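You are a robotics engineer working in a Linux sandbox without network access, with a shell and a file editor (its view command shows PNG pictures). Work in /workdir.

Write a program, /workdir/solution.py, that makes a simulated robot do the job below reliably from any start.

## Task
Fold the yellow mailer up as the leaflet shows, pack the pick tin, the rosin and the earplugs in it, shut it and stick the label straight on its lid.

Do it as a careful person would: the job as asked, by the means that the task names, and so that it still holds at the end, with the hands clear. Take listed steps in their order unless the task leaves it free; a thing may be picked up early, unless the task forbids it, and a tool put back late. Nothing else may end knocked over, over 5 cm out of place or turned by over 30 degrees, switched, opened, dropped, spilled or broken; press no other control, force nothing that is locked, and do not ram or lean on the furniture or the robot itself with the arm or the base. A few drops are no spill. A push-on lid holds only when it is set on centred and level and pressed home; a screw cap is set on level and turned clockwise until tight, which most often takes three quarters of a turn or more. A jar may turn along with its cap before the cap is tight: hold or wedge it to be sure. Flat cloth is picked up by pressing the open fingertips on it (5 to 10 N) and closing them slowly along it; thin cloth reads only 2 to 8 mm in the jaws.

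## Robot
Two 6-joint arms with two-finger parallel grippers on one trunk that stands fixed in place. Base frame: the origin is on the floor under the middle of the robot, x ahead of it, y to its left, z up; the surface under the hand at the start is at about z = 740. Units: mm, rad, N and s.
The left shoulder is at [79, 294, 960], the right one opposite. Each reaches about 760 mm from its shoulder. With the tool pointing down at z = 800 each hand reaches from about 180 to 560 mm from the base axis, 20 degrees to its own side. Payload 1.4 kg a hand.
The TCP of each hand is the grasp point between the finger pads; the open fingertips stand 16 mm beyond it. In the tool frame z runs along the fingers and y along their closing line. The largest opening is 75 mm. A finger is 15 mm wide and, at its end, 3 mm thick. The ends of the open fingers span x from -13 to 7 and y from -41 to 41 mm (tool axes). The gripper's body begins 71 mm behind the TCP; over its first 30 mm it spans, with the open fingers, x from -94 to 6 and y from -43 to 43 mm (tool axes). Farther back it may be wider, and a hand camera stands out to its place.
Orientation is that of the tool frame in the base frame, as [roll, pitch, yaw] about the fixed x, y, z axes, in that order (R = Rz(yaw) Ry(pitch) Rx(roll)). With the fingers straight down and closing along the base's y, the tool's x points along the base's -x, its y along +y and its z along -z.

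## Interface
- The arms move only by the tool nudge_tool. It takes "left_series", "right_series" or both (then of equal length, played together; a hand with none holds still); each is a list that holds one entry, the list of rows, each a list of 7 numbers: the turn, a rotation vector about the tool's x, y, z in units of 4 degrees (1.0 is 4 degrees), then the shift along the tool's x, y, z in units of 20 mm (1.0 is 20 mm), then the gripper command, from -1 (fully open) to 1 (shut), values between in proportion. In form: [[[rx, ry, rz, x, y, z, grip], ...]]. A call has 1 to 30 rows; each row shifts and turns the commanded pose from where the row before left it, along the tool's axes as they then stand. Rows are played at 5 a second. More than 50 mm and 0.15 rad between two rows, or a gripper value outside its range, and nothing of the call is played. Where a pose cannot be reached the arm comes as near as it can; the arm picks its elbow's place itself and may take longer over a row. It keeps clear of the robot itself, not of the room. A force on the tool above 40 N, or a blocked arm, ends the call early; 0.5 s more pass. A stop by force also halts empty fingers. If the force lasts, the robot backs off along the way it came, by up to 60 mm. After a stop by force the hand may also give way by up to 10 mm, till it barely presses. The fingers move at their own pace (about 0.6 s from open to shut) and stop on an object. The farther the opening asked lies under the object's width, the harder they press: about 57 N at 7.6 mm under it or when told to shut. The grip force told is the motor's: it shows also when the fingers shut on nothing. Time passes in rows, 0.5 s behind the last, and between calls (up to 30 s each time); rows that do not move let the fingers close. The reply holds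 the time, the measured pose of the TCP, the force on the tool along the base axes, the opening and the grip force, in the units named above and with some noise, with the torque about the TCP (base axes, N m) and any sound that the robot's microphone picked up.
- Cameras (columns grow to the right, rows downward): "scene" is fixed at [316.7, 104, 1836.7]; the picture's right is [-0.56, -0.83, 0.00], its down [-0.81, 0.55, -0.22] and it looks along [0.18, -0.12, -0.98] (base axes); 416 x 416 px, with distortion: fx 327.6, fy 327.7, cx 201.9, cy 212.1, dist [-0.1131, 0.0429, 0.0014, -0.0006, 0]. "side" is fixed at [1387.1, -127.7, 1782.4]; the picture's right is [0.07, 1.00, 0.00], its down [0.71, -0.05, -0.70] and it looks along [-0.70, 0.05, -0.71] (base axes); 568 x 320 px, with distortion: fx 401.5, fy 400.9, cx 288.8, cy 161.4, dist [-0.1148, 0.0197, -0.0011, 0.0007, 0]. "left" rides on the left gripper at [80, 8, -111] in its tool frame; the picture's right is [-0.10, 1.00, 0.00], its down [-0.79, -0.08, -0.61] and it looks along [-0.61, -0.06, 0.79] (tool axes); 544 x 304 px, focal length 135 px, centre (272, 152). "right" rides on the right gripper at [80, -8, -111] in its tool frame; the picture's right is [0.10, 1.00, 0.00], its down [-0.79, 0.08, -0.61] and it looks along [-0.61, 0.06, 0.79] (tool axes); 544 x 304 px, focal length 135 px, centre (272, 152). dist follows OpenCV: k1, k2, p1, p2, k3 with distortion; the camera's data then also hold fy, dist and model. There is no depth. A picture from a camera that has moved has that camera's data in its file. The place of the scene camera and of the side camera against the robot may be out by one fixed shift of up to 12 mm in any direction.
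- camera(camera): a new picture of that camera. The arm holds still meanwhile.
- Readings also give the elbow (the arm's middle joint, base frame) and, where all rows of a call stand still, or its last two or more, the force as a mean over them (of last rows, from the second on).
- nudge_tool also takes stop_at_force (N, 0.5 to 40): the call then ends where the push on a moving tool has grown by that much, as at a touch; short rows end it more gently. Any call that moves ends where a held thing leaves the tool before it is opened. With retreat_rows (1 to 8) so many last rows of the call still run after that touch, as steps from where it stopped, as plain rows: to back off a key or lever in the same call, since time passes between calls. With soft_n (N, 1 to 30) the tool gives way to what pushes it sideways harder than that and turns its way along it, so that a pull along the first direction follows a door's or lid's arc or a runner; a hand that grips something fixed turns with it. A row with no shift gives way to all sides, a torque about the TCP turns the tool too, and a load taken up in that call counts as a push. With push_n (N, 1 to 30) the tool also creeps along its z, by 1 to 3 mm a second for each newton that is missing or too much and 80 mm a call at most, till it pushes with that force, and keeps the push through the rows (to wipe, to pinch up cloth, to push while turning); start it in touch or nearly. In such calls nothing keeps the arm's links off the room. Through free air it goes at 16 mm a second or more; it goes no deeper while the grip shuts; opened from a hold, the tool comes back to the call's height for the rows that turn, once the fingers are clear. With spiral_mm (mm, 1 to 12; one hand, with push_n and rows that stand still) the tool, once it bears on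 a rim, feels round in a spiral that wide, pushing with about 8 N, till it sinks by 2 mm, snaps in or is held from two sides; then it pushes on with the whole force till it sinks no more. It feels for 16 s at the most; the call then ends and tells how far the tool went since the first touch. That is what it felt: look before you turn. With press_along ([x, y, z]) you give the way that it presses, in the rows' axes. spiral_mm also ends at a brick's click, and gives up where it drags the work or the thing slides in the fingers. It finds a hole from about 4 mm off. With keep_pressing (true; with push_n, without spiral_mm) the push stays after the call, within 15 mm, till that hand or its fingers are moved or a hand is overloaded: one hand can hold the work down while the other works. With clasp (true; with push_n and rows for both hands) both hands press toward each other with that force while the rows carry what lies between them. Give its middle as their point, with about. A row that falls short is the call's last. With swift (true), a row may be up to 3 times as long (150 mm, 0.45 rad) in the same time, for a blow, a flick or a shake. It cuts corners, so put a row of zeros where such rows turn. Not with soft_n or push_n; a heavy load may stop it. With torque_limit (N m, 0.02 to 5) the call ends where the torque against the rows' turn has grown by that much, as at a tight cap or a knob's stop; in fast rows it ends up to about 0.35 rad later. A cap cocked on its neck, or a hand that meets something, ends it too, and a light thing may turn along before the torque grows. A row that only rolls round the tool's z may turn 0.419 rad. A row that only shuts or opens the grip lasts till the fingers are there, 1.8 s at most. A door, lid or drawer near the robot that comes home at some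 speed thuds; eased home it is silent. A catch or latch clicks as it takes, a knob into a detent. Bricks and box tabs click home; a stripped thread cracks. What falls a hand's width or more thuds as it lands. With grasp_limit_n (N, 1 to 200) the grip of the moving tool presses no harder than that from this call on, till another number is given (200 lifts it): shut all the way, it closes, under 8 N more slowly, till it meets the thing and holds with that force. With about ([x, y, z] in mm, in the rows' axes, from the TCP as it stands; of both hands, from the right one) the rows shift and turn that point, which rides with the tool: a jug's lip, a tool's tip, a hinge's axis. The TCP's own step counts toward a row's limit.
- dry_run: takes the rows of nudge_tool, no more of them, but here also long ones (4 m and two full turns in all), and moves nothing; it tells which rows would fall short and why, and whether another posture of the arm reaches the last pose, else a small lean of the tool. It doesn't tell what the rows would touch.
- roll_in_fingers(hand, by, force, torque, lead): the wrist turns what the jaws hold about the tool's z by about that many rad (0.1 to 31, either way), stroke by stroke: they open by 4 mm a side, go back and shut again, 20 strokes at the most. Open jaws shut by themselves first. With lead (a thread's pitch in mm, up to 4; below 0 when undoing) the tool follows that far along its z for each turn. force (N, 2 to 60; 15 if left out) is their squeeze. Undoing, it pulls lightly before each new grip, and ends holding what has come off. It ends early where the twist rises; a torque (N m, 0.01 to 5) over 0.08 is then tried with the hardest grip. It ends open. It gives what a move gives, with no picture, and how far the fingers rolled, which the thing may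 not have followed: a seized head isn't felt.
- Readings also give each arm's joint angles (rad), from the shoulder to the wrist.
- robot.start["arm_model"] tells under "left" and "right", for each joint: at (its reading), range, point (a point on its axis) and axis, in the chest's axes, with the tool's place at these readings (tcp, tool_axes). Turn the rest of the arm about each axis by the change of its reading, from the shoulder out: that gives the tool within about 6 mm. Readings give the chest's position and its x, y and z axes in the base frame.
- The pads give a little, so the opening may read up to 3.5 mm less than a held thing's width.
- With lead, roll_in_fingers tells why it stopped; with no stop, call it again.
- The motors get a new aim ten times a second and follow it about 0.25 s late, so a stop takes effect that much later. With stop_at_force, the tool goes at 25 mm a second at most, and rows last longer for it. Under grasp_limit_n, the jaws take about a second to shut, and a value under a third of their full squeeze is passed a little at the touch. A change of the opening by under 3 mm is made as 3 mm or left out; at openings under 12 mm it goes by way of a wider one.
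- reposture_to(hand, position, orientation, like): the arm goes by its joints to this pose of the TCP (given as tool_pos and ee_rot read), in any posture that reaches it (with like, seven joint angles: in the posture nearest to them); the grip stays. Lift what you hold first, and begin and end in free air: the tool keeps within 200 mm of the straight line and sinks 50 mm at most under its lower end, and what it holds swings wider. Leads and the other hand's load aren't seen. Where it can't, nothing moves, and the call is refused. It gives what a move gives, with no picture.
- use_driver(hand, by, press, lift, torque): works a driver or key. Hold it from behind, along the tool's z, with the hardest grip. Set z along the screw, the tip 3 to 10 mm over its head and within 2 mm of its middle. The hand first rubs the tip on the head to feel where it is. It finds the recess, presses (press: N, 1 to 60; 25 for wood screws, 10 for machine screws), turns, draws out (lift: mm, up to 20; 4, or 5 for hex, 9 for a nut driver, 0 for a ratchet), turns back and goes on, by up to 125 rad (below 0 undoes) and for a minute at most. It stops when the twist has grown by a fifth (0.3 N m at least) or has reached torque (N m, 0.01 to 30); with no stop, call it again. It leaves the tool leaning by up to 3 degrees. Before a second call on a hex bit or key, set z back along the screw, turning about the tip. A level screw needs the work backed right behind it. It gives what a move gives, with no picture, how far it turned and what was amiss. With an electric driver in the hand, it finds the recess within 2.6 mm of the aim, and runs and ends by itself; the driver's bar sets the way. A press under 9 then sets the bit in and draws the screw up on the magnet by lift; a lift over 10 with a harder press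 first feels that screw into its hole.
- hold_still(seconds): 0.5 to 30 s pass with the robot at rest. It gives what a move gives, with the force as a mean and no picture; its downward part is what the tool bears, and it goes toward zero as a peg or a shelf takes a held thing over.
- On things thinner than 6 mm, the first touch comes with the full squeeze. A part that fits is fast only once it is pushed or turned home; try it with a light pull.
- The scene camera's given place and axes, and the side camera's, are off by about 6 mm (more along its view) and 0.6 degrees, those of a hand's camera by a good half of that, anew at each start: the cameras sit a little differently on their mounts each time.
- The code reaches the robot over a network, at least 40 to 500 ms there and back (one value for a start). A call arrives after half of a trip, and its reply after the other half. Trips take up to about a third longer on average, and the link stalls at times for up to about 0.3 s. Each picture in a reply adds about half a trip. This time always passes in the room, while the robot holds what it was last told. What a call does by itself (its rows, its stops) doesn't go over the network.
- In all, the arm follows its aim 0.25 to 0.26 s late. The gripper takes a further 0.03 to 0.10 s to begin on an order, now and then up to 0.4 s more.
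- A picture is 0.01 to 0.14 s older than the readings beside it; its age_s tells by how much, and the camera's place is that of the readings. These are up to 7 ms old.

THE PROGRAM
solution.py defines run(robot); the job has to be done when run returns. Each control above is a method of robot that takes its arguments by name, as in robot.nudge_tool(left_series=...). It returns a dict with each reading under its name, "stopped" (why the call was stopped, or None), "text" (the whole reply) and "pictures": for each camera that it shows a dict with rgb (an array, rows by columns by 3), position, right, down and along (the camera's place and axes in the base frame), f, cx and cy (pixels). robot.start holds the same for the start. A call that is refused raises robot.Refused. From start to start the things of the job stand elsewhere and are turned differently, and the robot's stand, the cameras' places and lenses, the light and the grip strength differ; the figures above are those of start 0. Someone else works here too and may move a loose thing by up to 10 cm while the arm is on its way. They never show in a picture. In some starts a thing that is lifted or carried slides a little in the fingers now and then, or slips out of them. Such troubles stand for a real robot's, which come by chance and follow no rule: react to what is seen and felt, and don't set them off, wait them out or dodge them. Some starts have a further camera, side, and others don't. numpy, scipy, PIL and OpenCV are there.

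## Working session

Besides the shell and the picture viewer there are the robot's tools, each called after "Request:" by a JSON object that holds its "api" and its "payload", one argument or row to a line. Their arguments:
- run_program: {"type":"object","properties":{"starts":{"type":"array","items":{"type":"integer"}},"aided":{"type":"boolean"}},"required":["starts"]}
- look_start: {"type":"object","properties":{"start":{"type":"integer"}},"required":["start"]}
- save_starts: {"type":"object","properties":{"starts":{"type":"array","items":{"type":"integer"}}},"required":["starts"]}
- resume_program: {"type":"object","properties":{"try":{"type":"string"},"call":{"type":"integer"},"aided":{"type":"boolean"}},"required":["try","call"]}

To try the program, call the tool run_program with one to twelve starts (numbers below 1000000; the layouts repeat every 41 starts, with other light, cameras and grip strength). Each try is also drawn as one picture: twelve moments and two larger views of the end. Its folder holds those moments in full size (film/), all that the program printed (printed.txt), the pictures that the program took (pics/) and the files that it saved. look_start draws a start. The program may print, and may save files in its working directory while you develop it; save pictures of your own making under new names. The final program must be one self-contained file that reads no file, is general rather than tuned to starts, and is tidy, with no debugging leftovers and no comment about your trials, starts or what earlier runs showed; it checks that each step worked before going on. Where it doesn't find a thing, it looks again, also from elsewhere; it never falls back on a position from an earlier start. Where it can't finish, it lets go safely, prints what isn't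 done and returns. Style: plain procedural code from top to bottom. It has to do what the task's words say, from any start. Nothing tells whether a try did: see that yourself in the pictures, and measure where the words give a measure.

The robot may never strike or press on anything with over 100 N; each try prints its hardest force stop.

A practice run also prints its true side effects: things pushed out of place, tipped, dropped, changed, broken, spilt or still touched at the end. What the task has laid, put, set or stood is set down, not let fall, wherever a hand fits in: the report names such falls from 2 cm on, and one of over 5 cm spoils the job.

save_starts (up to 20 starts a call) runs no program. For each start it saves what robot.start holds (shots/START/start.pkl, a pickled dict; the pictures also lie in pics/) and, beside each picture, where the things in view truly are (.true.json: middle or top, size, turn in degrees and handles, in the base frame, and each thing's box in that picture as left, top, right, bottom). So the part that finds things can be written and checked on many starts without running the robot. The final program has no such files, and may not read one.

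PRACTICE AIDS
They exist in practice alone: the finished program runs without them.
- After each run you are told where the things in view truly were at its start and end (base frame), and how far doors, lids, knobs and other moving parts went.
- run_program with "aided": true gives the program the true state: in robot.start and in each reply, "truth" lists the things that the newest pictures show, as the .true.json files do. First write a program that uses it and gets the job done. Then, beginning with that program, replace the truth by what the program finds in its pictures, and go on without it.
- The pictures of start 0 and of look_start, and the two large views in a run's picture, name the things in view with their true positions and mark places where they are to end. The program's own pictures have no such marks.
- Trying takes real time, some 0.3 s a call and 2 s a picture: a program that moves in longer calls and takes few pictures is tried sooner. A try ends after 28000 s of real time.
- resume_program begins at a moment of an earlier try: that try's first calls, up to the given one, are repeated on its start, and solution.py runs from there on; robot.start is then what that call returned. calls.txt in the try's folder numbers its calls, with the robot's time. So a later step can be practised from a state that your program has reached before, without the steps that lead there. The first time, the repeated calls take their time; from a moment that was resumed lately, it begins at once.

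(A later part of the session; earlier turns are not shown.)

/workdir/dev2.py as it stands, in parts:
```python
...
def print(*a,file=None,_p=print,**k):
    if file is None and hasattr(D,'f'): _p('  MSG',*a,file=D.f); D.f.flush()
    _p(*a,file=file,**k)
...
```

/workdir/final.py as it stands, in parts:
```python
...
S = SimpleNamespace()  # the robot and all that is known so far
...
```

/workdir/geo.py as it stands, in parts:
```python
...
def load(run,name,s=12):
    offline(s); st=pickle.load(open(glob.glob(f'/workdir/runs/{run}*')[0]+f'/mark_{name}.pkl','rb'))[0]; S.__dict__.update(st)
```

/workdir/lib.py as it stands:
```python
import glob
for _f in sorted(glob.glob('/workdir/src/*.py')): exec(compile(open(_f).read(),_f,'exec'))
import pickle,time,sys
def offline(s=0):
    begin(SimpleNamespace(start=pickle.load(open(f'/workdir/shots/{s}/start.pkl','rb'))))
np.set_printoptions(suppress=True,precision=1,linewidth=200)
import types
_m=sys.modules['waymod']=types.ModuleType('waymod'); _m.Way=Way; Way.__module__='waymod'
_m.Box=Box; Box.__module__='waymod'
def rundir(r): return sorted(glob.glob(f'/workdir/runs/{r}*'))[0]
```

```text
truly, at the start (base frame, mm): yellow mailer middle [441.0, -37.0, 741.0], turned -57.0 degrees; pick tin middle [345.0, 313.0, 748.0], turned -84.0 degrees; yellow mailer inside top [444.0, -35.0, 743.0], turned -57.0 degrees; rosin middle [521.0, 333.0, 748.0], turned -46.0 degrees; earplugs middle [428.0, 282.0, 748.0], turned -91.0 degrees; label middle [386.0, -393.0, 815.0], turned -70.0 degrees; yellow mailer front wall middle [361.0, -89.0, 741.0], turned to 0.0 degrees (shut 90.0, open 0.0); yellow mailer left inner wall middle [320.0, 148.0, 741.0], turned to 0.0 degrees (shut 90.0, open 0.0); yellow mailer right front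 ear middle [431.0, -194.0, 741.0], turned to -0.0 degrees (shut 90.0, open 0.0); yellow mailer left front ear middle [292.0, 17.0, 741.0], turned to -0.0 degrees (shut 90.0, open 0.0); yellow mailer left wall top middle [342.0, 115.0, 741.0], turned to 0.0 degrees (shut 90.0, open 0.0); yellow mailer left back ear middle [451.0, 121.0, 741.0], turned to 0.0 degrees (shut 90.0, open 0.0); yellow mailer left outer wall middle [364.0, 81.0, 741.0], turned to -0.0 degrees (shut 90.0, open 0.0); yellow mailer left lid wing middle [534.0, 167.0, 741.0], turned to 0.0 degrees (shut 90.0, open 0.0); yellow mailer right outer wall middle [518.0, -154.0, 741.0], turned to -0.0 degrees (shut 90.0, open 0.0); yellow mailer right wall top middle [540.0, -188.0, 741.0], turned to 0.0 degrees (shut 90.0, open 0.0)
truly, at the end (base frame, mm): yellow mailer middle [372.0, -12.0, 741.0], turned -64.0 degrees; pick tin middle [392.0, -36.0, 751.0], turned 27.0 degrees; yellow mailer inside top [376.0, -11.0, 743.0], turned -64.0 degrees; rosin middle [363.0, 21.0, 751.0], turned 25.0 degrees; earplugs middle [397.0, -28.0, 768.0], turned -159.0 degrees; label middle [384.0, -35.0, 815.0], turned -65.0 degrees; yellow mailer left wall top middle [328.0, 78.0, 816.0], turned to 87.4 degrees (shut 90.0, open 0.0); yellow mailer right wall top middle [416.0, -102.0, 816.0], turned to 82.4 degrees (shut 90.0, open 0.0); yellow mailer right front ear middle [387.0, -117.0, 777.0], turned to 89.5 degrees (shut 90.0, open 0.0); yellow mailer left back ear middle [357.0, 92.0, 777.0], turned to 89.5 degrees (shut 90.0, open 0.0); yellow mailer right outer wall middle [418.0, -105.0, 779.0], turned to 89.7 degrees (shut 90.0, open 0.0); yellow mailer left outer wall middle [327.0, 81.0, 779.0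], turned to 89.6 degrees (shut 90.0, open 0.0); yellow mailer left lid wing middle [334.0, 70.0, 786.0], turned to 91.4 degrees (shut 90.0, open 0.0); yellow mailer right lid wing middle [414.0, -95.0, 786.0], turned to 89.2 degrees (shut 90.0, open 0.0); yellow mailer right inner wall middle [415.0, -99.0, 780.0], turned to 97.0 degrees (shut 90.0, open 0.0); yellow mailer left inner wall middle [330.0, 74.0, 779.0], turned to 92.0 degrees (shut 90.0, open 0.0)
truly, parts that move: yellow mailer front wall turns from 90 (shut) to 0 (open) degrees: 0 at the start, 0 to 141.3 on the way, 89.3 at the end; yellow mailer left inner wall turns from 90 (shut) to 0 (open) degrees: 0 at the start, 0 to 132 on the way, 92 at the end; yellow mailer right front ear turns from 90 (shut) to 0 (open) degrees: -0 at the start, -23.7 to 148.9 on the way, 89.5 at the end; yellow mailer left front ear turns from 90 (shut) to 0 (open) degrees: -0 at the start, -1.2 to 142.9 on the way, 89.5 at the end; yellow mailer left wall top turns from 90 (shut) to 0 (open) degrees: 0 at the start, -2.7 to 89.6 on the way, 87.4 at the end; yellow mailer left back ear turns from 90 (shut) to 0 (open) degrees: 0 at the start, -13.2 to 142.8 on the way, 89.5 at the end; yellow mailer left outer wall turns from 90 (shut) to 0 (open) degrees: -0 at the start, -0 to 91.1 on the way, 89.6 at the end; yellow mailer left lid wing turns from 90 (shut) to 0 (open) degrees: 0 at the start, -29.4 to 153.4 on the way, 91.4 at the end

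start 169: the program ran to its end; ended at 1694 s after 765 calls; force stops 1, the hardest at 40 N; side effects: none; picture: runs/102_start169/film.png
truly, at the start (base frame, mm): yellow mailer middle [372.0, -95.0, 741.0], turned -97.0 degrees; pick tin middle [273.0, 215.0, 748.0], turned -95.0 degrees; yellow mailer inside top [376.0, -95.0, 743.0], turned -97.0 degrees; rosin middle [497.0, 245.0, 748.0], turned -30.0 degrees; earplugs middle [360.0, 230.0, 748.0], turned -86.0 degrees; label middle [372.0, -469.0, 815.0], turned -77.0 degrees; yellow mailer left front ear middle [293.0, 42.0, 741.0], turned to -0.0 degrees (shut 90.0, open 0.0); yellow mailer left wall top middle [394.0, 84.0, 741.0], turned to 0.0 degrees (shut 90.0, open 0.0); yellow mailer left inner wall middle [399.0, 124.0, 741.0], turned to 0.0 degrees (shut 90.0, open 0.0); yellow mailer left outer wall middle [389.0, 44.0, 741.0], turned to -0.0 degrees (shut 90.0, open 0.0); yellow mailer front wall middle [277.0, -83.0, 741.0], turned to 0.0 degrees (shut 90.0, open 0.0); yellow mailer left back ear middle [481.0, 19.0, 741.0], turned to 0.0 degrees (shut 90.0, open 0.0); yellow mailer right front ear middle [262.0, -209.0, 741.0], turned to -0.0 degrees (shut 90.0, open 0.0); yellow mailer right outer wall middle [354.0, -234.0, 741.0], turned to -0.0 degrees (shut 90.0, open 0.0); yellow mailer right wall top middle [349.0, -274.0, 741.0], turned to 0.0 degrees (shut 90.0, open 0.0); yellow mailer back wall middle [467.0, -107.0, 741.0], turned to -0.0 degrees (shut 90.0, open 0.0)
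truly, at the end (base frame, mm): yellow mailer middle [378.0, -29.0, 741.0], turned -66.0 degrees; pick tin middle [397.0, -53.0, 751.0], turned 23.0 degrees; yellow mailer inside top [382.0, -28.0, 743.0], turned -66.0 degrees; rosin middle [374.0, 7.0, 751.0], turned 23.0 degrees; earplugs middle [400.0, -42.0, 768.0], turned 23.0 degrees; label middle [390.0, -48.0, 815.0], turned -66.0 degrees; yellow mailer left wall top middle [337.0, 62.0, 816.0], turned to 86.2 degrees (shut 90.0, open 0.0); yellow mailer right wall top middle [419.0, -121.0, 816.0], turned to 88.2 degrees (shut 90.0, open 0.0); yellow mailer left back ear middle [366.0, 75.0, 777.0], turned to 89.5 degrees (shut 90.0, open 0.0); yellow mailer right front ear middle [389.0, -134.0, 777.0], turned to 89.5 degrees (shut 90.0, open 0.0); yellow mailer left outer wall middle [336.0, 65.0, 779.0], turned to 89.6 degrees (shut 90.0, open 0.0); yellow mailer left lid wing middle [342.0, 55.0, 786.0], turned to 90.2 degrees (shut 90.0, open 0.0); yellow mailer right outer wall middle [421.0, -124.0, 779.0], turned to 89.6 degrees (shut 90.0, open 0.0); yellow mailer left inner wall middle [339.0, 58.0, 780.0], turned to 93.2 degrees (shut 90.0, open 0.0); yellow mailer right lid wing middle [417.0, -112.0, 786.0], turned to 92.2 degrees (shut 90.0, open 0.0); yellow mailer right inner wall middle [418.0, -117.0, 779.0], turned to 91.3 degrees (shut 90.0, open 0.0)
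truly, parts that move: yellow mailer left front ear turns from 90 (shut) to 0 (open) degrees: -0 at the start, -1.2 to 145 on the way, 89.5 at the end; yellow mailer left wall top turns from 90 (shut) to 0 (open) degrees: 0 at the start, -2.8 to 88.8 on the way, 86.2 at the end; yellow mailer left inner wall turns from 90 (shut) to 0 (open) degrees: 0 at the start, 0 to 132 on the way, 93.2 at the end; yellow mailer left outer wall turns from 90 (shut) to 0 (open) degrees: -0 at the start, -0.1 to 91 on the way, 89.6 at the end; yellow mailer front wall turns from 90 (shut) to 0 (open) degrees: 0 at the start, 0 to 141.9 on the way, 89.4 at the end; yellow mailer left back ear turns from 90 (shut) to 0 (open) degrees: 0 at the start, -12.1 to 142.8 on the way, 89.5 at the end; yellow mailer right front ear turns from 90 (shut) to 0 (open) degrees: -0 at the start, -26.1 to 147.4 on the way, 89.5 at the end; yellow mailer right outer wall turns from 90 (shut) to 0 (open) degrees: -0 at the start, -2.2 to 90.4 on the way, 89.6 at the end

start 170: the program ran to its end; ended at 1767 s after 821 calls; force stops 0; side effects: none; picture: runs/102_start170/film.png
truly, at the start (base frame, mm): yellow mailer middle [343.0, -87.0, 741.0], turned -55.0 degrees; pick tin middle [266.0, 276.0, 748.0], turned -85.0 degrees; yellow mailer inside top [346.0, -85.0, 743.0], turned -55.0 degrees; rosin middle [497.0, 275.0, 748.0], turned 150.0 degrees; earplugs middle [374.0, 256.0, 748.0], turned -91.0 degrees; label middle [332.0, -441.0, 815.0], turned -117.0 degrees; yellow mailer front wall middle [264.0, -142.0, 741.0], turned to 0.0 degrees (shut 90.0, open 0.0); yellow mailer left back ear middle [349.0, 71.0, 741.0], turned to 0.0 degrees (shut 90.0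, open 0.0); yellow mailer left wall top middle [240.0, 61.0, 741.0], turned to 0.0 degrees (shut 90.0, open 0.0); yellow mailer left inner wall middle [217.0, 94.0, 741.0], turned to 0.0 degrees (shut 90.0, open 0.0); yellow mailer left outer wall middle [263.0, 28.0, 741.0], turned to -0.0 degrees (shut 90.0, open 0.0); yellow mailer right front ear middle [337.0, -245.0, 741.0], turned to -0.0 degrees (shut 90.0, open 0.0); yellow mailer left lid wing middle [431.0, 120.0, 741.0], turned to 0.0 degrees (shut 90.0, open 0.0); yellow mailer right outer wall middle [423.0, -203.0, 741.0], turned to -0.0 degrees (shut 90.0, open 0.0); yellow mailer left front ear middle [193.0, -37.0, 741.0], turned to -0.0 degrees (shut 90.0, open 0.0); yellow mailer back wall middle [422.0, -32.0, 741.0], turned to -0.0 degrees (shut 90.0, open 0.0)
truly, at the end (base frame, mm): yellow mailer middle [376.0, -11.0, 741.0], turned -68.0 degrees; pick tin middle [392.0, -32.0, 751.0], turned 21.0 degrees; yellow mailer inside top [380.0, -10.0, 743.0], turned -68.0 degrees; rosin middle [374.0, 28.0, 751.0], turned -159.0 degrees; earplugs middle [392.0, -29.0, 768.0], turned -159.0 degrees; label middle [387.0, -35.0, 815.0], turned -69.0 degrees; yellow mailer left wall top middle [339.0, 82.0, 816.0], turned to 85.0 degrees (shut 90.0, open 0.0); yellow mailer right wall top middle [414.0, -104.0, 815.0], turned to 93.4 degrees (shut 90.0, open 0.0); yellow mailer left back ear middle [369.0, 94.0, 777.0], turned to 89.5 degrees (shut 90.0, open 0.0); yellow mailer right front ear middle [383.0, -116.0, 777.0], turned to 89.5 degrees (shut 90.0, open 0.0); yellow mailer left outer wall middle [338.0, 85.0, 779.0], turned to 89.7 degrees (shut 90.0, open 0.0); yellow mailer right outer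 wall middle [415.0, -107.0, 779.0], turned to 89.7 degrees (shut 90.0, open 0.0); yellow mailer left lid wing middle [344.0, 75.0, 786.0], turned to 90.9 degrees (shut 90.0, open 0.0); yellow mailer left inner wall middle [341.0, 78.0, 780.0], turned to 94.4 degrees (shut 90.0, open 0.0); yellow mailer right lid wing middle [412.0, -95.0, 786.0], turned to 91.8 degrees (shut 90.0, open 0.0); yellow mailer right inner wall middle [412.0, -100.0, 779.0], turned to 86.0 degrees (shut 90.0, open 0.0)
truly, parts that move: yellow mailer front wall turns from 90 (shut) to 0 (open) degrees: 0 at the start, 0 to 141.4 on the way, 89.3 at the end; yellow mailer left back ear turns from 90 (shut) to 0 (open) degrees: 0 at the start, -14.3 to 147.8 on the way, 89.5 at the end; yellow mailer left wall top turns from 90 (shut) to 0 (open) degrees: 0 at the start, -2.8 to 87 on the way, 85 at the end; yellow mailer left inner wall turns from 90 (shut) to 0 (open) degrees: 0 at the start, 0 to 132.7 on the way, 94.4 at the end; yellow mailer left outer wall turns from 90 (shut) to 0 (open) degrees: -0 at the start, -0.1 to 91.2 on the way, 89.7 at the end; yellow mailer right front ear turns from 90 (shut) to 0 (open) degrees: -0 at the start, -24.8 to 148.5 on the way, 89.5 at the end; yellow mailer left lid wing turns from 90 (shut) to 0 (open) degrees: 0 at the start, -30.9 to 152.7 on the way, 90.9 at the end; yellow mailer right outer wall turns from 90 (shut) to 0 (open) degrees: -0 at the start, -3.2 to 90.4 on the way, 89.7 at the end
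packing the earplugs: the fingers do not hold the earplugs

start 185: the program ran to its end; ended at 1827 s after 814 calls; force stops 0; side effects: none; picture: runs/102_start185/film.png
truly, at the start (base frame, mm): yellow mailer middle [444.0, -87.0, 741.0], turned -115.0 degrees; pick tin middle [351.0, 246.0, 748.0], turned -75.0 degrees; yellow mailer inside top [447.0, -89.0, 743.0], turned -115.0 degrees; rosin middle [576.0, 243.0, 748.0], turned -173.0 degrees; earplugs middle [465.0, 221.0, 748.0], turned -82.0 degrees; label middle [427.0, -486.0, 815.0], turned -101.0 degrees; yellow mailer right front ear middle [305.0, -162.0, 741.0], turned to -0.0 degrees (shut 90.0, open 0.0); yellow mailer right outer wall middle [385.0, -214.0, 741.0], turned to -0.0 degrees (shut 90.0, open 0.0); yellow mailer right wall top middle [368.0, -251.0, 741.0], turned to 0.0 degrees (shut 90.0, open 0.0); yellow mailer right inner wall middle [351.0, -287.0, 741.0], turned to 0.0 degrees (shut 90.0, open 0.0); yellow mailer front wall middle [357.0, -47.0, 741.0], turned to 0.0 degrees (shut 90.0, open 0.0); yellow mailer right back ear middle [476.0, -242.0, 741.0], turned to 0.0 degrees (shut 90.0, open 0.0); yellow mailer back wall middle [531.0, -127.0, 741.0], turned to -0.0 degrees (shut 90.0, open 0.0); yellow mailer left front ear middle [411.0, 68.0, 741.0], turned to -0.0 degrees (shut 90.0, open 0.0); yellow mailer right lid wing middle [566.0, -276.0, 741.0], turned to 0.0 degrees (shut 90.0, open 0.0); yellow mailer left outer wall middle [503.0, 40.0, 741.0], turned to -0.0 degrees (shut 90.0, open 0.0)
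truly, at the end (base frame, mm): yellow mailer middle [389.0, -24.0, 741.0], turned -69.0 degrees; pick tin middle [400.0, -46.0, 751.0], turned 21.0 degrees; yellow mailer inside top [392.0, -23.0, 743.0], turned -69.0 degrees; rosin middle [382.0, 14.0, 751.0], turned -160.0 degrees; label middle [401.0, -43.0, 815.0], turned -69.0 degrees; yellow mailer left wall top middle [353.0, 70.0, 816.0], turned to 83.6 degrees (shut 90.0, open 0.0); yellow mailer right wall top middle [424.0, -118.0, 816.0], turned to 81.4 degrees (shut 90.0, open 0.0); yellow mailer right front ear middle [393.0, -129.0, 777.0], turned to 89.5 degrees (shut 90.0, open 0.0); yellow mailer left back ear middle [383.0, 81.0, 777.0], turned to 89.5 degrees (shut 90.0, open 0.0); yellow mailer left outer wall middle [352.0, 73.0, 779.0], turned to 89.7 degrees (shut 90.0, open 0.0); yellow mailer right outer wall middle [425.0, -121.0, 779.0], turned to 89.7 degrees (shut 90.0, open 0.0); yellow mailer left lid wing middle [358.0, 63.0, 786.0], turned to 89.2 degrees (shut 90.0, open 0.0); yellow mailer left inner wall middle [355.0, 66.0, 780.0], turned to 95.8 degrees (shut 90.0, open 0.0); yellow mailer right inner wall middle [423.0, -114.0, 780.0], turned to 97.9 degrees (shut 90.0, open 0.0); yellow mailer right lid wing middle [422.0, -108.0, 786.0], turned to 94.5 degrees (shut 90.0, open 0.0); yellow mailer left front ear middle [323.0, 58.0, 777.0], turned to 89.5 degrees (shut 90.0, open 0.0)
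truly, parts that move: yellow mailer right front ear turns from 90 (shut) to 0 (open) degrees: -0 at the start, -22.1 to 147.7 on the way, 89.5 at the end; yellow mailer right outer wall turns from 90 (shut) to 0 (open) degrees: -0 at the start, -2.4 to 90.4 on the way, 89.7 at the end; yellow mailer right wall top turns from 90 (shut) to 0 (open) degrees: 0 at the start, -2.6 to 81.7 on the way, 81.4 at the end; yellow mailer right inner wall turns from 90 (shut) to 0 (open) degrees: 0 at the start, -0.1 to 138.6 on the way, 97.9 at the end; yellow mailer front wall turns from 90 (shut) to 0 (open) degrees: 0 at the start, 0 to 139.2 on the way, 89.4 at the end; yellow mailer right back ear turns from 90 (shut) to 0 (open) degrees: 0 at the start, -6 to 146.9 on the way, 89.5 at the end; yellow mailer back wall turns from 90 (shut) to 0 (open) degrees: -0 at the start, -0.1 to 141.6 on the way, 90.9 at the end; yellow mailer left front ear turns from 90 (shut) to 0 (open) degrees: -0 at the start, -1.2 to 143.3 on the way, 89.5 at the end
```

```bash
cd /workdir; sed -n 130,353p src/10_motion.py; sed -n 1,80p src/40_fold.py; tail -8 runs/102_start167/calls.txt
```

```text
    """Place, orientation and Jacobian of the TCP."""
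    arm = S.arm[hand]
    rot, shift, points, axes = np.eye(3), np.zeros(3), [], []
    for point, axis, angle in zip(arm.points, arm.axes, q - arm.at):
        points.append(rot @ point + shift)
        axes.append(rot @ axis)
        rot = rot @ turn(axis, angle)
        shift = points[-1] - rot @ point
    tcp = rot @ arm.tcp + shift
    return tcp, rot @ arm.rot, np.vstack([np.cross(axes, tcp - points).T, np.transpose(axes)])


def joint_range(hand):
    arm = S.arm[hand]
    return (arm.limits + arm.offset[:, None] + [0.03, -0.03]).T


def clear_of_stand(way):
    """The way with the tool leaning ahead as far as its camera needs to keep off the robot's stand."""
    lever = way.rot @ (EYE - way.tip)
    eye = way.point + lever
    lack = STAND.size[0] / 2 + 47 - max(0, eye[2] - 885) - eye[0]
    return way._replace(rot=rot_y(np.degrees(max(lack, 0) / max(lever[2], 60))) @ way.rot)


def joints_for(hand, way, near=None, slack=SLACK):
    """Joint angles that put the tip at its point, with the tool turned as asked or at most slack degrees
    otherwise; None where there are none."""
    low, high = joint_range(hand)
    way, best = clear_of_stand(way), (slack, None)
    for q in (S.arm[hand].goal if near is None else near, *POSTURES):
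        for count in range(40):
            tcp, rot, jacobian = forward(hand, q)
            miss, twist = way.point - tcp - rot @ way.tip, to_vector(way.rot @ rot.T)
            weight, damping = (200, 25) if count < 8 else (25, 500)
            jacobian = np.vstack([jacobian[:3] + np.cross(jacobian[3:].T, rot @ way.tip).T, weight * jacobian[3:]])
            for _ in range(2):
                change = np.linalg.solve(jacobian.T @ jacobian + damping * np.eye(6),
                                         jacobian.T @ np.r_[miss, weight * twist])
                jacobian[:, ((q <= low) & (change < 0)) | ((q >= high) & (change > 0))] = 0
            if np.abs(change).max() < 2e-4 and (count > 8 or np.linalg.norm(twist) < 1e-3):
                break
            q = np.clip(q + change * min(1, 0.4 / np.abs(change).max()), low, high)
        askew = np.degrees(np.linalg.norm(twist))
        if np.linalg.norm(miss) < 1.5 and askew < best[0]:
            best = askew, q
            if near is not None or askew < 1:
                break
    return best[1]


def read_joints(hand):
    return np.array(S.reading[hand + '_joint angles'])[JOINTS]


def read_pose(hand):
    return (np.array(S.reading[hand + '_tool_pos']),
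            Rotation.from_euler('xyz', S.reading[hand + '_ee_rot']).as_matrix())


def where(hand, tip=TIP):
    """Where a point of the tool really is, and how the tool is turned."""
    tcp, rot, _ = forward(hand, read_joints(hand) + S.arm[hand].offset)
    return Way(tcp + rot @ tip, rot, tip=tip)


def lag(hand):
    """The way from the fingertips to where they are meant to be."""
    tcp, rot, _ = forward(hand, S.arm[hand].goal)
    return tcp + rot @ TIP - where(hand).point


def felt(hand):
    return np.array(S.reading.get(hand + '_mean force', S.reading[hand + '_contact_force']))


def opening(hand):
    return S.reading[hand + '_opening']


def take_over(hand):
    """Plan on from where the arm has come to rest."""
    arm = S.arm[hand]
    arm.goal, arm.force, arm.drift = read_joints(hand) + arm.offset, np.zeros(3), np.zeros(6)


def motor_aim(hand, motors):
    arm = S.arm[hand]
    return *forward(hand, np.clip(motors, *(arm.limits + [0.005, -0.005]).T))[:2], arm.opening


def aim_for(hand, q, force, tip):
    """The pose to command so that the soft arm rests at q while its tip pushes with this force."""
    arm = S.arm[hand]
    arm.drift = np.clip(arm.drift + (q - arm.goal) / 0.004, -1, 1)
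    arm.goal, arm.force = q, force
    _, rot, jacobian = forward(hand, q)
    torque = (jacobian[:3].T @ force + jacobian[3:].T @ np.cross(rot @ tip, force)) / 1000
    motors = q - arm.offset + torque / STIFFNESS + arm.drift * STICTION
    return motor_aim(hand, motors)


def plan(hand, ways, step):
    """Aims that lead the tip along straight lines through these ways."""
    arm, aims = S.arm[hand], []
    for way in ways:
        arm.opening = arm.opening if way.jaws is None else way.jaws
        tcp, rot, _ = forward(hand, arm.goal)
        point, force, twist = tcp + rot @ way.tip, arm.force, to_vector(rot.T @ way.rot)
        rows = np.linalg.norm([way.point - point, twist, way.force - force], axis=1) / (step, 0.1, 4)
        rows = max(1, int(np.ceil(rows.max() - 0.02)))
        for share in np.arange(1, rows + 1) / rows:
            partway = Way(point + share * (way.point - point), rot @ from_vector(share * twist), tip=way.tip)
            q = joints_for(hand, partway, arm.goal)
            if q is None or np.abs(q - arm.goal).max() > 0.7:
                take_over(hand)
                raise Mishap(f'the {hand} hand cannot reach {np.round(partway.point)}')
            aims.append(aim_for(hand, q, force + share * (way.force - force), way.tip))
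    return aims


def in_steps(hand, aims):
    """These aims, with more in between where a row cannot go that far."""
    steps, (start, axes) = [], S.arm[hand].aim
    for tcp, rot, jaws in aims:
        twist = to_vector(axes.T @ rot)
        parts = int(max(np.linalg.norm(tcp - start) / 49, np.linalg.norm(twist) / 0.147)) + 1
        steps += [(start + share * (tcp - start), axes @ from_vector(share * twist), jaws)
                  for share in np.arange(1, parts + 1) / parts]
        start, axes = tcp, rot
    return steps


def row_to(hand, tcp, rot, jaws):
    (start, axes), S.arm[hand].aim = S.arm[hand].aim, (tcp, rot)
    return [*(np.degrees(to_vector(axes.T @ rot)) / 4).tolist(), *(axes.T @ (tcp - start) / 20).tolist(),
            float(1 - 2 * jaws / OPEN)]


def play(aims, rest=0, **options):
    """Play the aims of one or both hands. Any stop takes the aims of both hands away,
    so a hand that holds something down is given its own back."""
    moving, trouble = list(aims), None
    while any(aims.values()) or rest:
        aims = {hand: in_steps(hand, aims[hand]) for hand in aims}
        count, rest = max(map(len, aims.values())) + rest, 0
        for hand, steps in aims.items():
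            steps += (steps[-1:] or [(*S.arm[hand].aim, S.arm[hand].opening)]) * (count - len(steps))
        S.reading = S.robot.nudge_tool(**options, **{hand + '_series': [[row_to(hand, *aim) for aim in steps[:30]]]
                                                     for hand, steps in aims.items()})
        S.clicks += S.reading['text'].count('click')
        stop = S.reading['stopped']
        lost = re.search(r'row (\d+).*held thing left', stop or '')
        aims = {hand: steps[int(lost[1]) - 1 if lost else 30:] for hand, steps in aims.items()}
        if stop:
            for hand in HANDS:
                aims.setdefault(hand, [] if trouble else [(*S.arm[hand].aim, S.arm[hand].opening)])
                S.arm[hand].aim, S.arm[hand].astray = read_pose(hand), True
        if not lost and (stop or 'out of reach' in S.reading['text']):
            for hand in HANDS if trouble else moving:
                S.arm[hand].aim, S.arm[hand].astray = read_pose(hand), True
                take_over(hand)
            aims = {hand: aims[hand] for hand in aims if not trouble and hand not in moving}
            trouble, options = Mishap(stop) if stop else OutOfReach('a pose was out of reach'), {}
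    if trouble:
        raise trouble


def renew_aim(hand):
    """Rows are steps from the robot's own aim, which a stop leaves only roughly known. In free air it is set anew."""
    tcp, rot = S.arm[hand].aim
    with contextlib.suppress(S.robot.Refused):
        S.reading = S.robot.reposture_to(hand=hand, position=tcp.tolist(), like=S.reading[hand + '_joint angles'],
                                         orientation=Rotation.from_matrix(rot).as_euler('xyz').tolist())
        S.arm[hand].astray = bool(S.reading['stopped'])


def move(hand, *ways, step=30, rest=0, jaws=None, **options):
    """Lead the tip along straight lines, by step mm a row."""
    if jaws is not None:
        S.arm[hand].opening = jaws
    play({hand: plan(hand, ways, step)}, rest, **options)


def settle(hand, within=1.5):
    """Take up what the joints' friction has left of the last move."""
    arm = S.arm[hand]
    for _ in range(3):
        miss = arm.goal - arm.offset - read_joints(hand)
        if np.linalg.norm(forward(hand, arm.goal)[0] - where(hand, np.zeros(3)).point) < within:
            return
        off = np.abs(miss) > 0.002
        onward = arm.drift * miss > 0
        drift = np.where(onward, arm.drift + miss / STICTION, 0.9 * np.sign(miss))
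        arm.drift = np.where(off, drift, 0).clip(-2.5, 2.5)
        play({hand: [motor_aim(hand, arm.goal - arm.offset + arm.drift * STICTION)]}, rest=1)


def follow(hand, ways, across, extra=0):
    """Take the ways one by one; while a load keeps the tip off its place along the direction across, push harder.
    Gives the extra force that it has come to."""
    for way in ways:
        move(hand, way._replace(force=way.force + extra * across), step=10, rest=1)
        extra = np.clip(extra + (way.point - where(hand, way.tip).point) @ across / 9, -3, 3)
    return extra


def set_jaws(hand, width, rest=3, **options):
    S.arm[hand].opening = width
    with contextlib.suppress(OutOfReach):
        play({hand: []}, rest, **options)


def wait(seconds):
    S.reading = S.robot.hold_still(seconds=seconds)


def begin(robot):
    S.robot, S.reading = robot, robot.start
    S.arm = {hand: read_arm(hand) for hand in HANDS}
    S.things, S.mailer = {'stand': STAND, 'unseen': UNSEEN}, flat_mailer(*UNSEEN.middle[:2], 0)
    S.clicks, S.latched, S.fallen, S.rubbed = 0, [], set(), False
    for hand in HANDS:
        take_over(hand)


# ---------------------------------------------------------------- holding and sliding

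def spot(x, y, z=0):
    """The place in the room of a point in the mailer's frame."""
    return vec(S.mailer['x'], S.mailer['y'], TABLE) + along(x, y, z)


def along(x, y, z=0):
    """A direction of the mailer's frame in the room."""
    return rot_z(S.mailer['yaw']) @ (x, y, z)


def facing(hand, *angles):
    """A hand's orientation in the mailer's frame."""
    return rot_z(S.mailer['yaw']) @ hand_tool(hand, *angles)


def lowest_corner(rot, y=0):
    """The corner of the fingertips that touches first from above."""
    return TIP + (-5 * np.clip(rot[2, 0] / 0.1, -1, 1), y, 0)


def backed_off(way, by):
    return Way(way.point - by * way.rot[:, 2], way.rot, tip=way.tip)


def raised(way, by, down=0):
    return way._replace(point=way.point + by * UP, force=way.force - down * UP)


def together(ways, step=30, rest=0):
    play({hand: plan(hand, ways[hand], step) for hand in ways}, rest)


def press(ways, force, jaws):
    """Come down with these hands and keep pressing."""
    for hand, way in ways.items():
        travel(hand, raised(way, 35), jaws)
        S.arm[hand].holding = way
    together({hand: [raised(way, 10)] for hand, way in ways.items()}, step=20)
    together({hand: [raised(way, 0, min(3, force)), raised(way, 0, force)] for hand, way in ways.items()},
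             step=4, rest=1)


def hold(hand, point, rot, force, jaws=SHUT):
    press({hand: Way(point, rot, tip=lowest_corner(rot))}, force, jaws)


def lean(hand, force):
    """Change the force of a hand that holds the mailer down."""
    move(hand, S.arm[hand].holding._replace(force=force), step=4, rest=1)


def let_go(*hands):
    ways = {hand: S.arm[hand].holding for hand in hands}
    ways = {hand: way._replace(point=where(hand, way.tip).point * (1, 1, 0) + way.point * UP)
            for hand, way in ways.items()}
    together({hand: [way] for hand, way in ways.items()}, rest=1)
    together({hand: [raised(way, 10), raised(way, 35)] for hand, way in ways.items()})
    for hand in hands:
        S.arm[hand].holding = None


def withdraw():
    """Draw both hands back from whatever they were doing; one that carries nothing opens a little first."""
    for hand in sorted(HANDS, key=lambda hand: S.arm[hand].holding is not None):
        take_over(hand)
        S.arm[hand].holding = None
        with contextlib.suppress(Mishap):
            if not S.arm[hand].load:
                set_jaws(hand, min(OPEN, opening(hand) + 14), grasp_limit_n=200)
        for margin in (15, 8, 3):
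            with contextlib.suppress(Mishap):
                if room(hand, S.arm[hand].goal)[0] < margin:
                    move(hand, raised(backed_off(where(hand), 35), 20), step=10)


def attempt(what, step):
84 155.8 s camera
85 160.0 s nudge_tool
86 161.2 s nudge_tool
87 162.9 s nudge_tool
88 166.6 s nudge_tool
89 168.8 s nudge_tool
90 170.1 s nudge_tool
91 171.7 s nudge_tool
```

View /workdir/runs/102_start156/film.png

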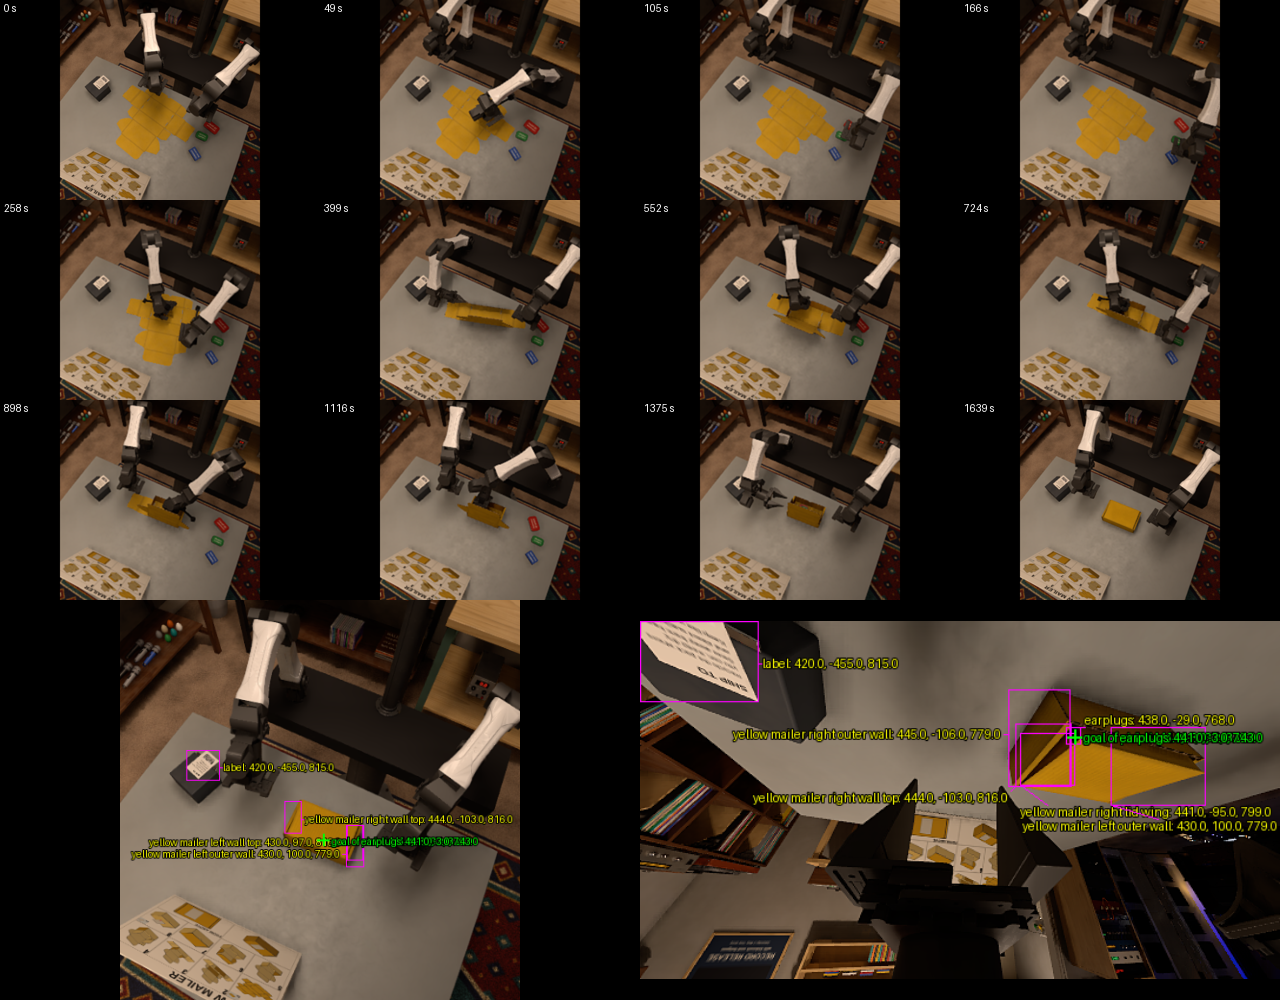

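```bash
cd /workdir; ls runs/102_start156/pics/*.png | tail -42 | xargs -n1 basename | tr '\n' ' '; python - <<'E'
import cv2,numpy as np,glob,os
F=sorted(glob.glob('/workdir/runs/102_start156/pics/*_right.png'))[-16:-4]
T=[]
for f in F:
    im=cv2.imread(f); im=(255*(im/255)**.7).astype('u1')[:,230:]; im=cv2.resize(im,None,fx=1.15,fy=1.15); cv2.putText(im,os.path.basename(f)[:3],(3,15),0,.55,(255,255,0),2); T.append(im)
cv2.imwrite('/workdir/v/m.png',np.vstack([np.hstack(T[i:i+4]) for i in (0,4,8)]))
E
```

```text
569_right.png 571_left.png 574_left.png 579_left.png 592_left.png 593_right.png 595_left.png 599_left.png 617_left.png 618_right.png 620_left.png 623_left.png 640_left.png 641_right.png 660_left.png 661_right.png 681_left.png 682_right.png 699_left.png 709_right.png 715_right.png 718_right.png 721_right.png 732_left.png 733_right.png 736_left.png 737_right.png 752_left.png 763_right.png 765_right.png 767_right.png 772_right.png 780_left.png 781_right.png 790_left.png 791_right.png 800_left.png 801_right.png 811_left.png 812_right.png 821_left.png 822_right.png 
```

View /workdir/v/m.png

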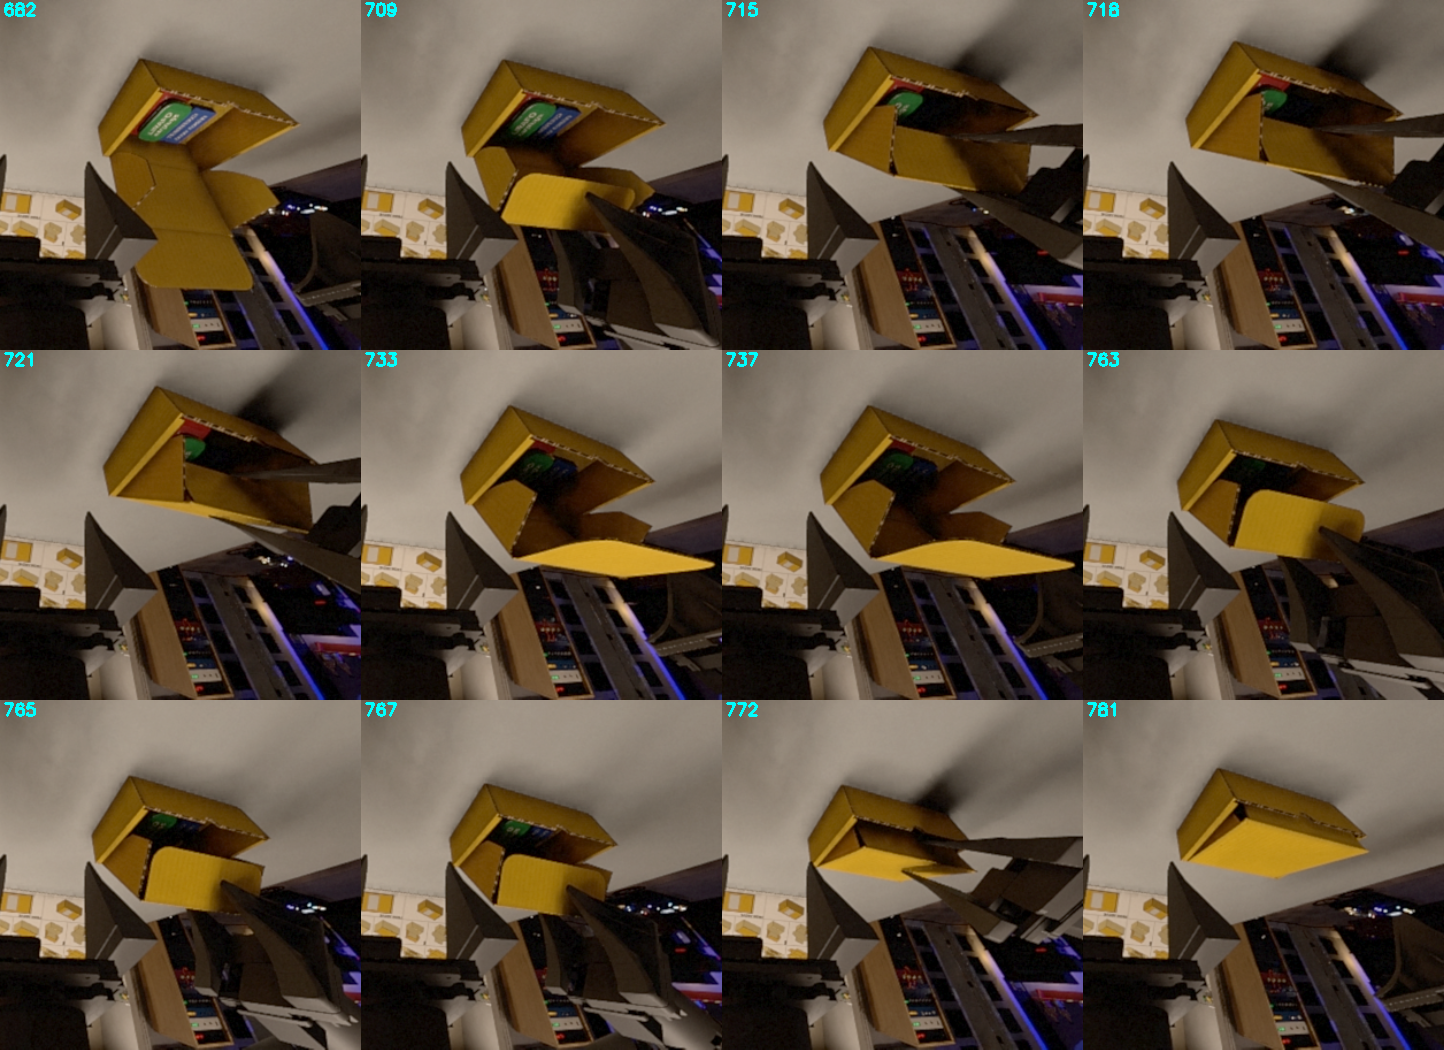

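```bash
cd /workdir; cat lidst.py; cat > lid2.py <<'E'
import sys; runs=sys.argv[1:]; sys.argv=['x']
exec(open('/workdir/dev2.py').read())
for d in sum((sorted(glob.glob(f'runs/{r}*')) for r in runs),[]):
    try: T,S.arm=pickle.load(open(d+'/trace.pkl','rb'))
    except Exception: continue
    E=[e for e in T if 'shut_lid' in e['st'] and ('hand_tuck' not in e['st'])]
    if not E: continue
    x0=E[0]['m']['x']; out=[]
    for e in E:
        m=e['m']; w=e['st'].split('shut_lid:')[-1]; out.append(f"{'F' if 'fold_tuck' in w else 'S' if 'swing' in w else 'L' if 'leave' in w else 'P'}{m['lid']:.0f}/{m['tuck']:.0f}/{m['x']-x0:.0f}")
    m=E[0]['m']; print(d[5:],f"W{m['left wing']:.0f},{m['right wing']:.0f} R{m['left rim']:.0f},{m['right rim']:.0f} dx{E[0]['model']['x']-m['x']:.0f} o{E[len(E)//2]['left']['o']:.0f}",*[k for k,_ in itertools.groupby(out)])
E
python lid2.py 101 095 094
```

```text
"""lidst.py run first-line-pattern: the left hand from the V on"""
exec(open('/workdir/dev2.py').read())
I=lambda v:','.join(str(int(round(x))) for x in v)
for d in sorted(glob.glob(f'/workdir/runs/{sys.argv[1]}_*')):
    T,S.arm=pickle.load(open(d+'/trace.pkl','rb')); out=[]; on=False; x0=0
    for e in T:
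        if 'shut_lid' in e['st']:
            ln=e['st'].split('shut_lid:')[1]
            if 'fold_tuck' in ln and 'pinch' in ln: on=False
            if not on and sys.argv[2] in ln: on=True; out.append('\n  '); x0=e['m']['x']
            if not on: continue
            m=e['m']; R=rot_z(-m['yaw']); dd=e['left']
            t,r,_=forward('left',dd['q']); g,gr,_=forward('left',dd['goal'])
            out.append(f"{'V' if 'fold_tuck' in ln else ln.split('>')[0]}:{I((R@(t+r@TIP-g-gr@TIP))[[0,2]])}[{I([m['lid'],m['tuck']])}]"+(f"x{m['x']-x0:.0f}" if abs(m['x']-x0)>3 else ''))
    if out and d[-2:] not in sys.argv[3:]: print(d.split('start')[-1],*out,'end',I([T[-1]['m']['lid']]))
101_start128 W89,92 R89,82 dx-1 o49 F10/98/0 F9/109/0 F11/115/-1 S45/128/-1 S52/128/-1 S57/127/-1 S61/124/-1 P66/106/-0 P91/88/-0
101_start133 W93,93 R86,86 dx-5 o48 F12/94/0 F12/108/0 F12/113/0 F11/124/0 S44/132/2 S50/132/2 S54/132/2 S58/130/2 P64/106/4 P91/88/4
101_start142 W90,92 R87,82 dx-5 o48 F10/93/0 F10/102/0 F12/106/0 F10/115/0 S49/124/-3 S56/123/-3 S61/122/-3 S63/121/-3 P66/106/-5 P91/88/-5
101_start144 W87,89 R80,93 dx-3 o50 F10/101/0 F10/110/0 F10/115/0 S50/120/0 S60/117/0 S66/113/1 S67/113/1 P72/103/6 P91/88/6
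101_start145 W90,89 R78,82 dx-3 o48 F10/101/0 F10/110/0 F10/116/0 S43/130/-2 S49/132/-2 S54/131/-2 S59/130/-2 P62/107/-4 P91/88/-4
101_start148 W92,94 R86,84 dx2 o48 F6/106/0 F7/114/0 F8/119/0 F7/126/0 S40/135/0 S46/135/0 S51/135/0 S54/133/0 P59/107/0 P91/88/0
101_start158 W87,92 R81,89 dx-4 o47 F9/97/0 F10/106/0 F11/112/0 F10/117/0 S47/124/1 S54/122/2 S64/116/2 S66/115/2 P69/105/3 P91/88/3
101_start160 W88,92 R85,81 dx-2 o48 F8/99/0 F9/109/0 F10/113/0 F10/120/0 S50/125/1 S59/122/1 S67/118/2 S68/118/2 P72/103/2 P91/88/2
095_start43 W91,90 R87,88 dx-1 o51 F8/102/0 F7/111/0 F8/116/0 S41/132/-1 S48/132/-1 S53/132/-1 S55/131/-1 S57/130/-1 S63/127/-2 P62/107/-5 P91/88/-5
095_start46 W95,90 R74,80 dx1 o44 F6/105/0 F6/115/0 F9/115/1 F10/115/6 F11/115/11 F12/115/20 F11/113/29 F10/115/32 S62/110/46 S68/109/46 S73/105/47 P78/100/54 P92/88/54
095_start48 W86,94 R79,88 dx-2 o50 F8/100/0 F8/108/0 F10/115/0 S40/132/-3 S48/132/-3 S50/132/-3 S54/131/-3 S61/127/-3 S67/125/-3 P64/106/-4 P91/88/-4
095_start52 W88,93 R82,94 dx-2 o47 F10/97/0 F10/109/0 F12/114/0 F11/121/0 S47/126/2 S54/125/3 S62/121/3 S64/120/3 P69/104/5 P91/88/5
095_start53 W86,89 R84,93 dx-5 o47 F10/96/0 F10/105/0 F12/109/0 F9/120/0 S46/126/1 S52/126/2 S58/123/2 S62/121/2 P67/105/4 P91/88/4
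095_start55 W88,90 R88,94 dx-3 o48 F12/97/0 F9/110/0 F10/115/0 F10/122/0 S46/128/1 S53/128/1 S61/126/1 S62/125/1 P64/106/2 P91/88/2
095_start58 W89,91 R87,82 dx-1 o50 F9/102/0 F9/111/0 F10/116/0 S46/127/1 S52/126/1 S59/124/1 S62/122/1 P69/105/1 P91/88/1
095_start68 W91,91 R81,83 dx1 o48 F7/102/0 F7/111/0 F8/116/0 F9/119/0 S49/126/1 S56/126/0 S62/123/0 S65/122/0 P68/105/1 P91/88/1
095_start85 W90,90 R86,81 dx-1 o50 F8/102/0 F8/111/0 F9/116/0 S46/125/1 S54/125/1 S61/123/1 P66/105/0 P91/88/0
095_start97 W88,91 R86,82 dx-1 o47 F7/98/0 F8/106/0 F8/112/0 F9/116/0 S45/128/-1 S51/128/-1 S56/127/-1 S62/124/0 P63/106/-1 P91/88/-1
094_start39 W90,92 R88,94 dx-4 o48 F9/103/0 F9/112/0 F10/117/0 F9/126/0 S47/130/-5 S53/130/-5 S61/127/-5 S65/125/-5 P70/104/-8 P91/88/-8
094_start41 W89,88 R85,85 dx-4 o50 F8/101/0 F9/113/0 F8/116/-1 S44/126/-1 S52/125/-1 S57/124/-1 S60/122/-1 P66/106/-3 P91/88/-3
094_start42 W88,89 R83,81 dx-4 o47 F11/94/0 F10/106/0 F12/110/0 F11/116/0 S50/120/2 S58/118/2 S65/113/4 P69/104/6 P91/88/6
094_start44 W90,89 R87,88 dx-7 o48 F9/99/0 F9/108/0 F11/113/0 F10/120/0 S46/127/0 S53/126/0 S60/125/0 S62/124/0 P65/106/0 P91/88/0
094_start45 W89,89 R84,81 dx-3 o47 F9/99/0 F10/110/0 F10/115/0 F11/122/0 S46/128/-2 S52/128/-2 S57/127/-2 S61/125/-2 P65/106/-2 P91/88/-2
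094_start47 W90,93 R88,80 dx-4 o48 F9/98/0 F9/106/0 F11/110/0 F9/119/0 S49/122/1 S57/121/1 S66/115/3 P72/103/4 P91/88/4
094_start49 W85,94 R86,84 dx-6 o50 F8/98/0 F9/106/0 F11/112/0 S41/132/-4 S47/131/-4 S50/132/-4 S51/131/-4 S55/129/-6 S62/126/-6 P61/107/-9 P91/88/-9
094_start50 W93,89 R88,84 dx-5 o48 F19/85/0 F21/95/0 F22/102/0 F21/114/4 S52/124/6 S58/124/7 S62/123/7 S63/122/8 P68/105/10 P91/88/10
094_start54 W91,93 R86,82 dx4 o49 F7/104/0 F7/116/0 F8/120/0 S46/130/-2 S51/130/-2 S58/128/-2 S60/127/-2 P66/106/-3 P91/88/-3
094_start56 W89,92 R87,84 dx-1 o48 F7/99/0 F8/108/0 F9/114/0 F8/120/0 S48/126/0 S55/126/0 S62/123/0 S65/122/0 P64/106/-1 P91/88/-1
094_start57 W92,89 R78,94 dx-0 o50 F8/104/0 F8/114/0 F8/120/0 S47/129/-1 S53/128/-1 S58/127/-1 S60/126/-1 P66/106/-4 P91/88/-4
094_start66 W92,85 R86,85 dx5 o75 F5/113/0 F6/122/0 F6/126/0 S34/135/-6 S39/134/-5 S41/135/-4 S41/134/-4 S42/134/-5 S45/135/-5 S47/135/-4 S48/100/-1 S21/64/-6 P20/65/-6 F32/93/34 F35/98/34 F36/104/34 F37/110/52 F36/120/68 F35/126/82 S62/126/86 S67/126/86 S71/124/87 S72/124/87 P76/101/89 P91/88/89
```

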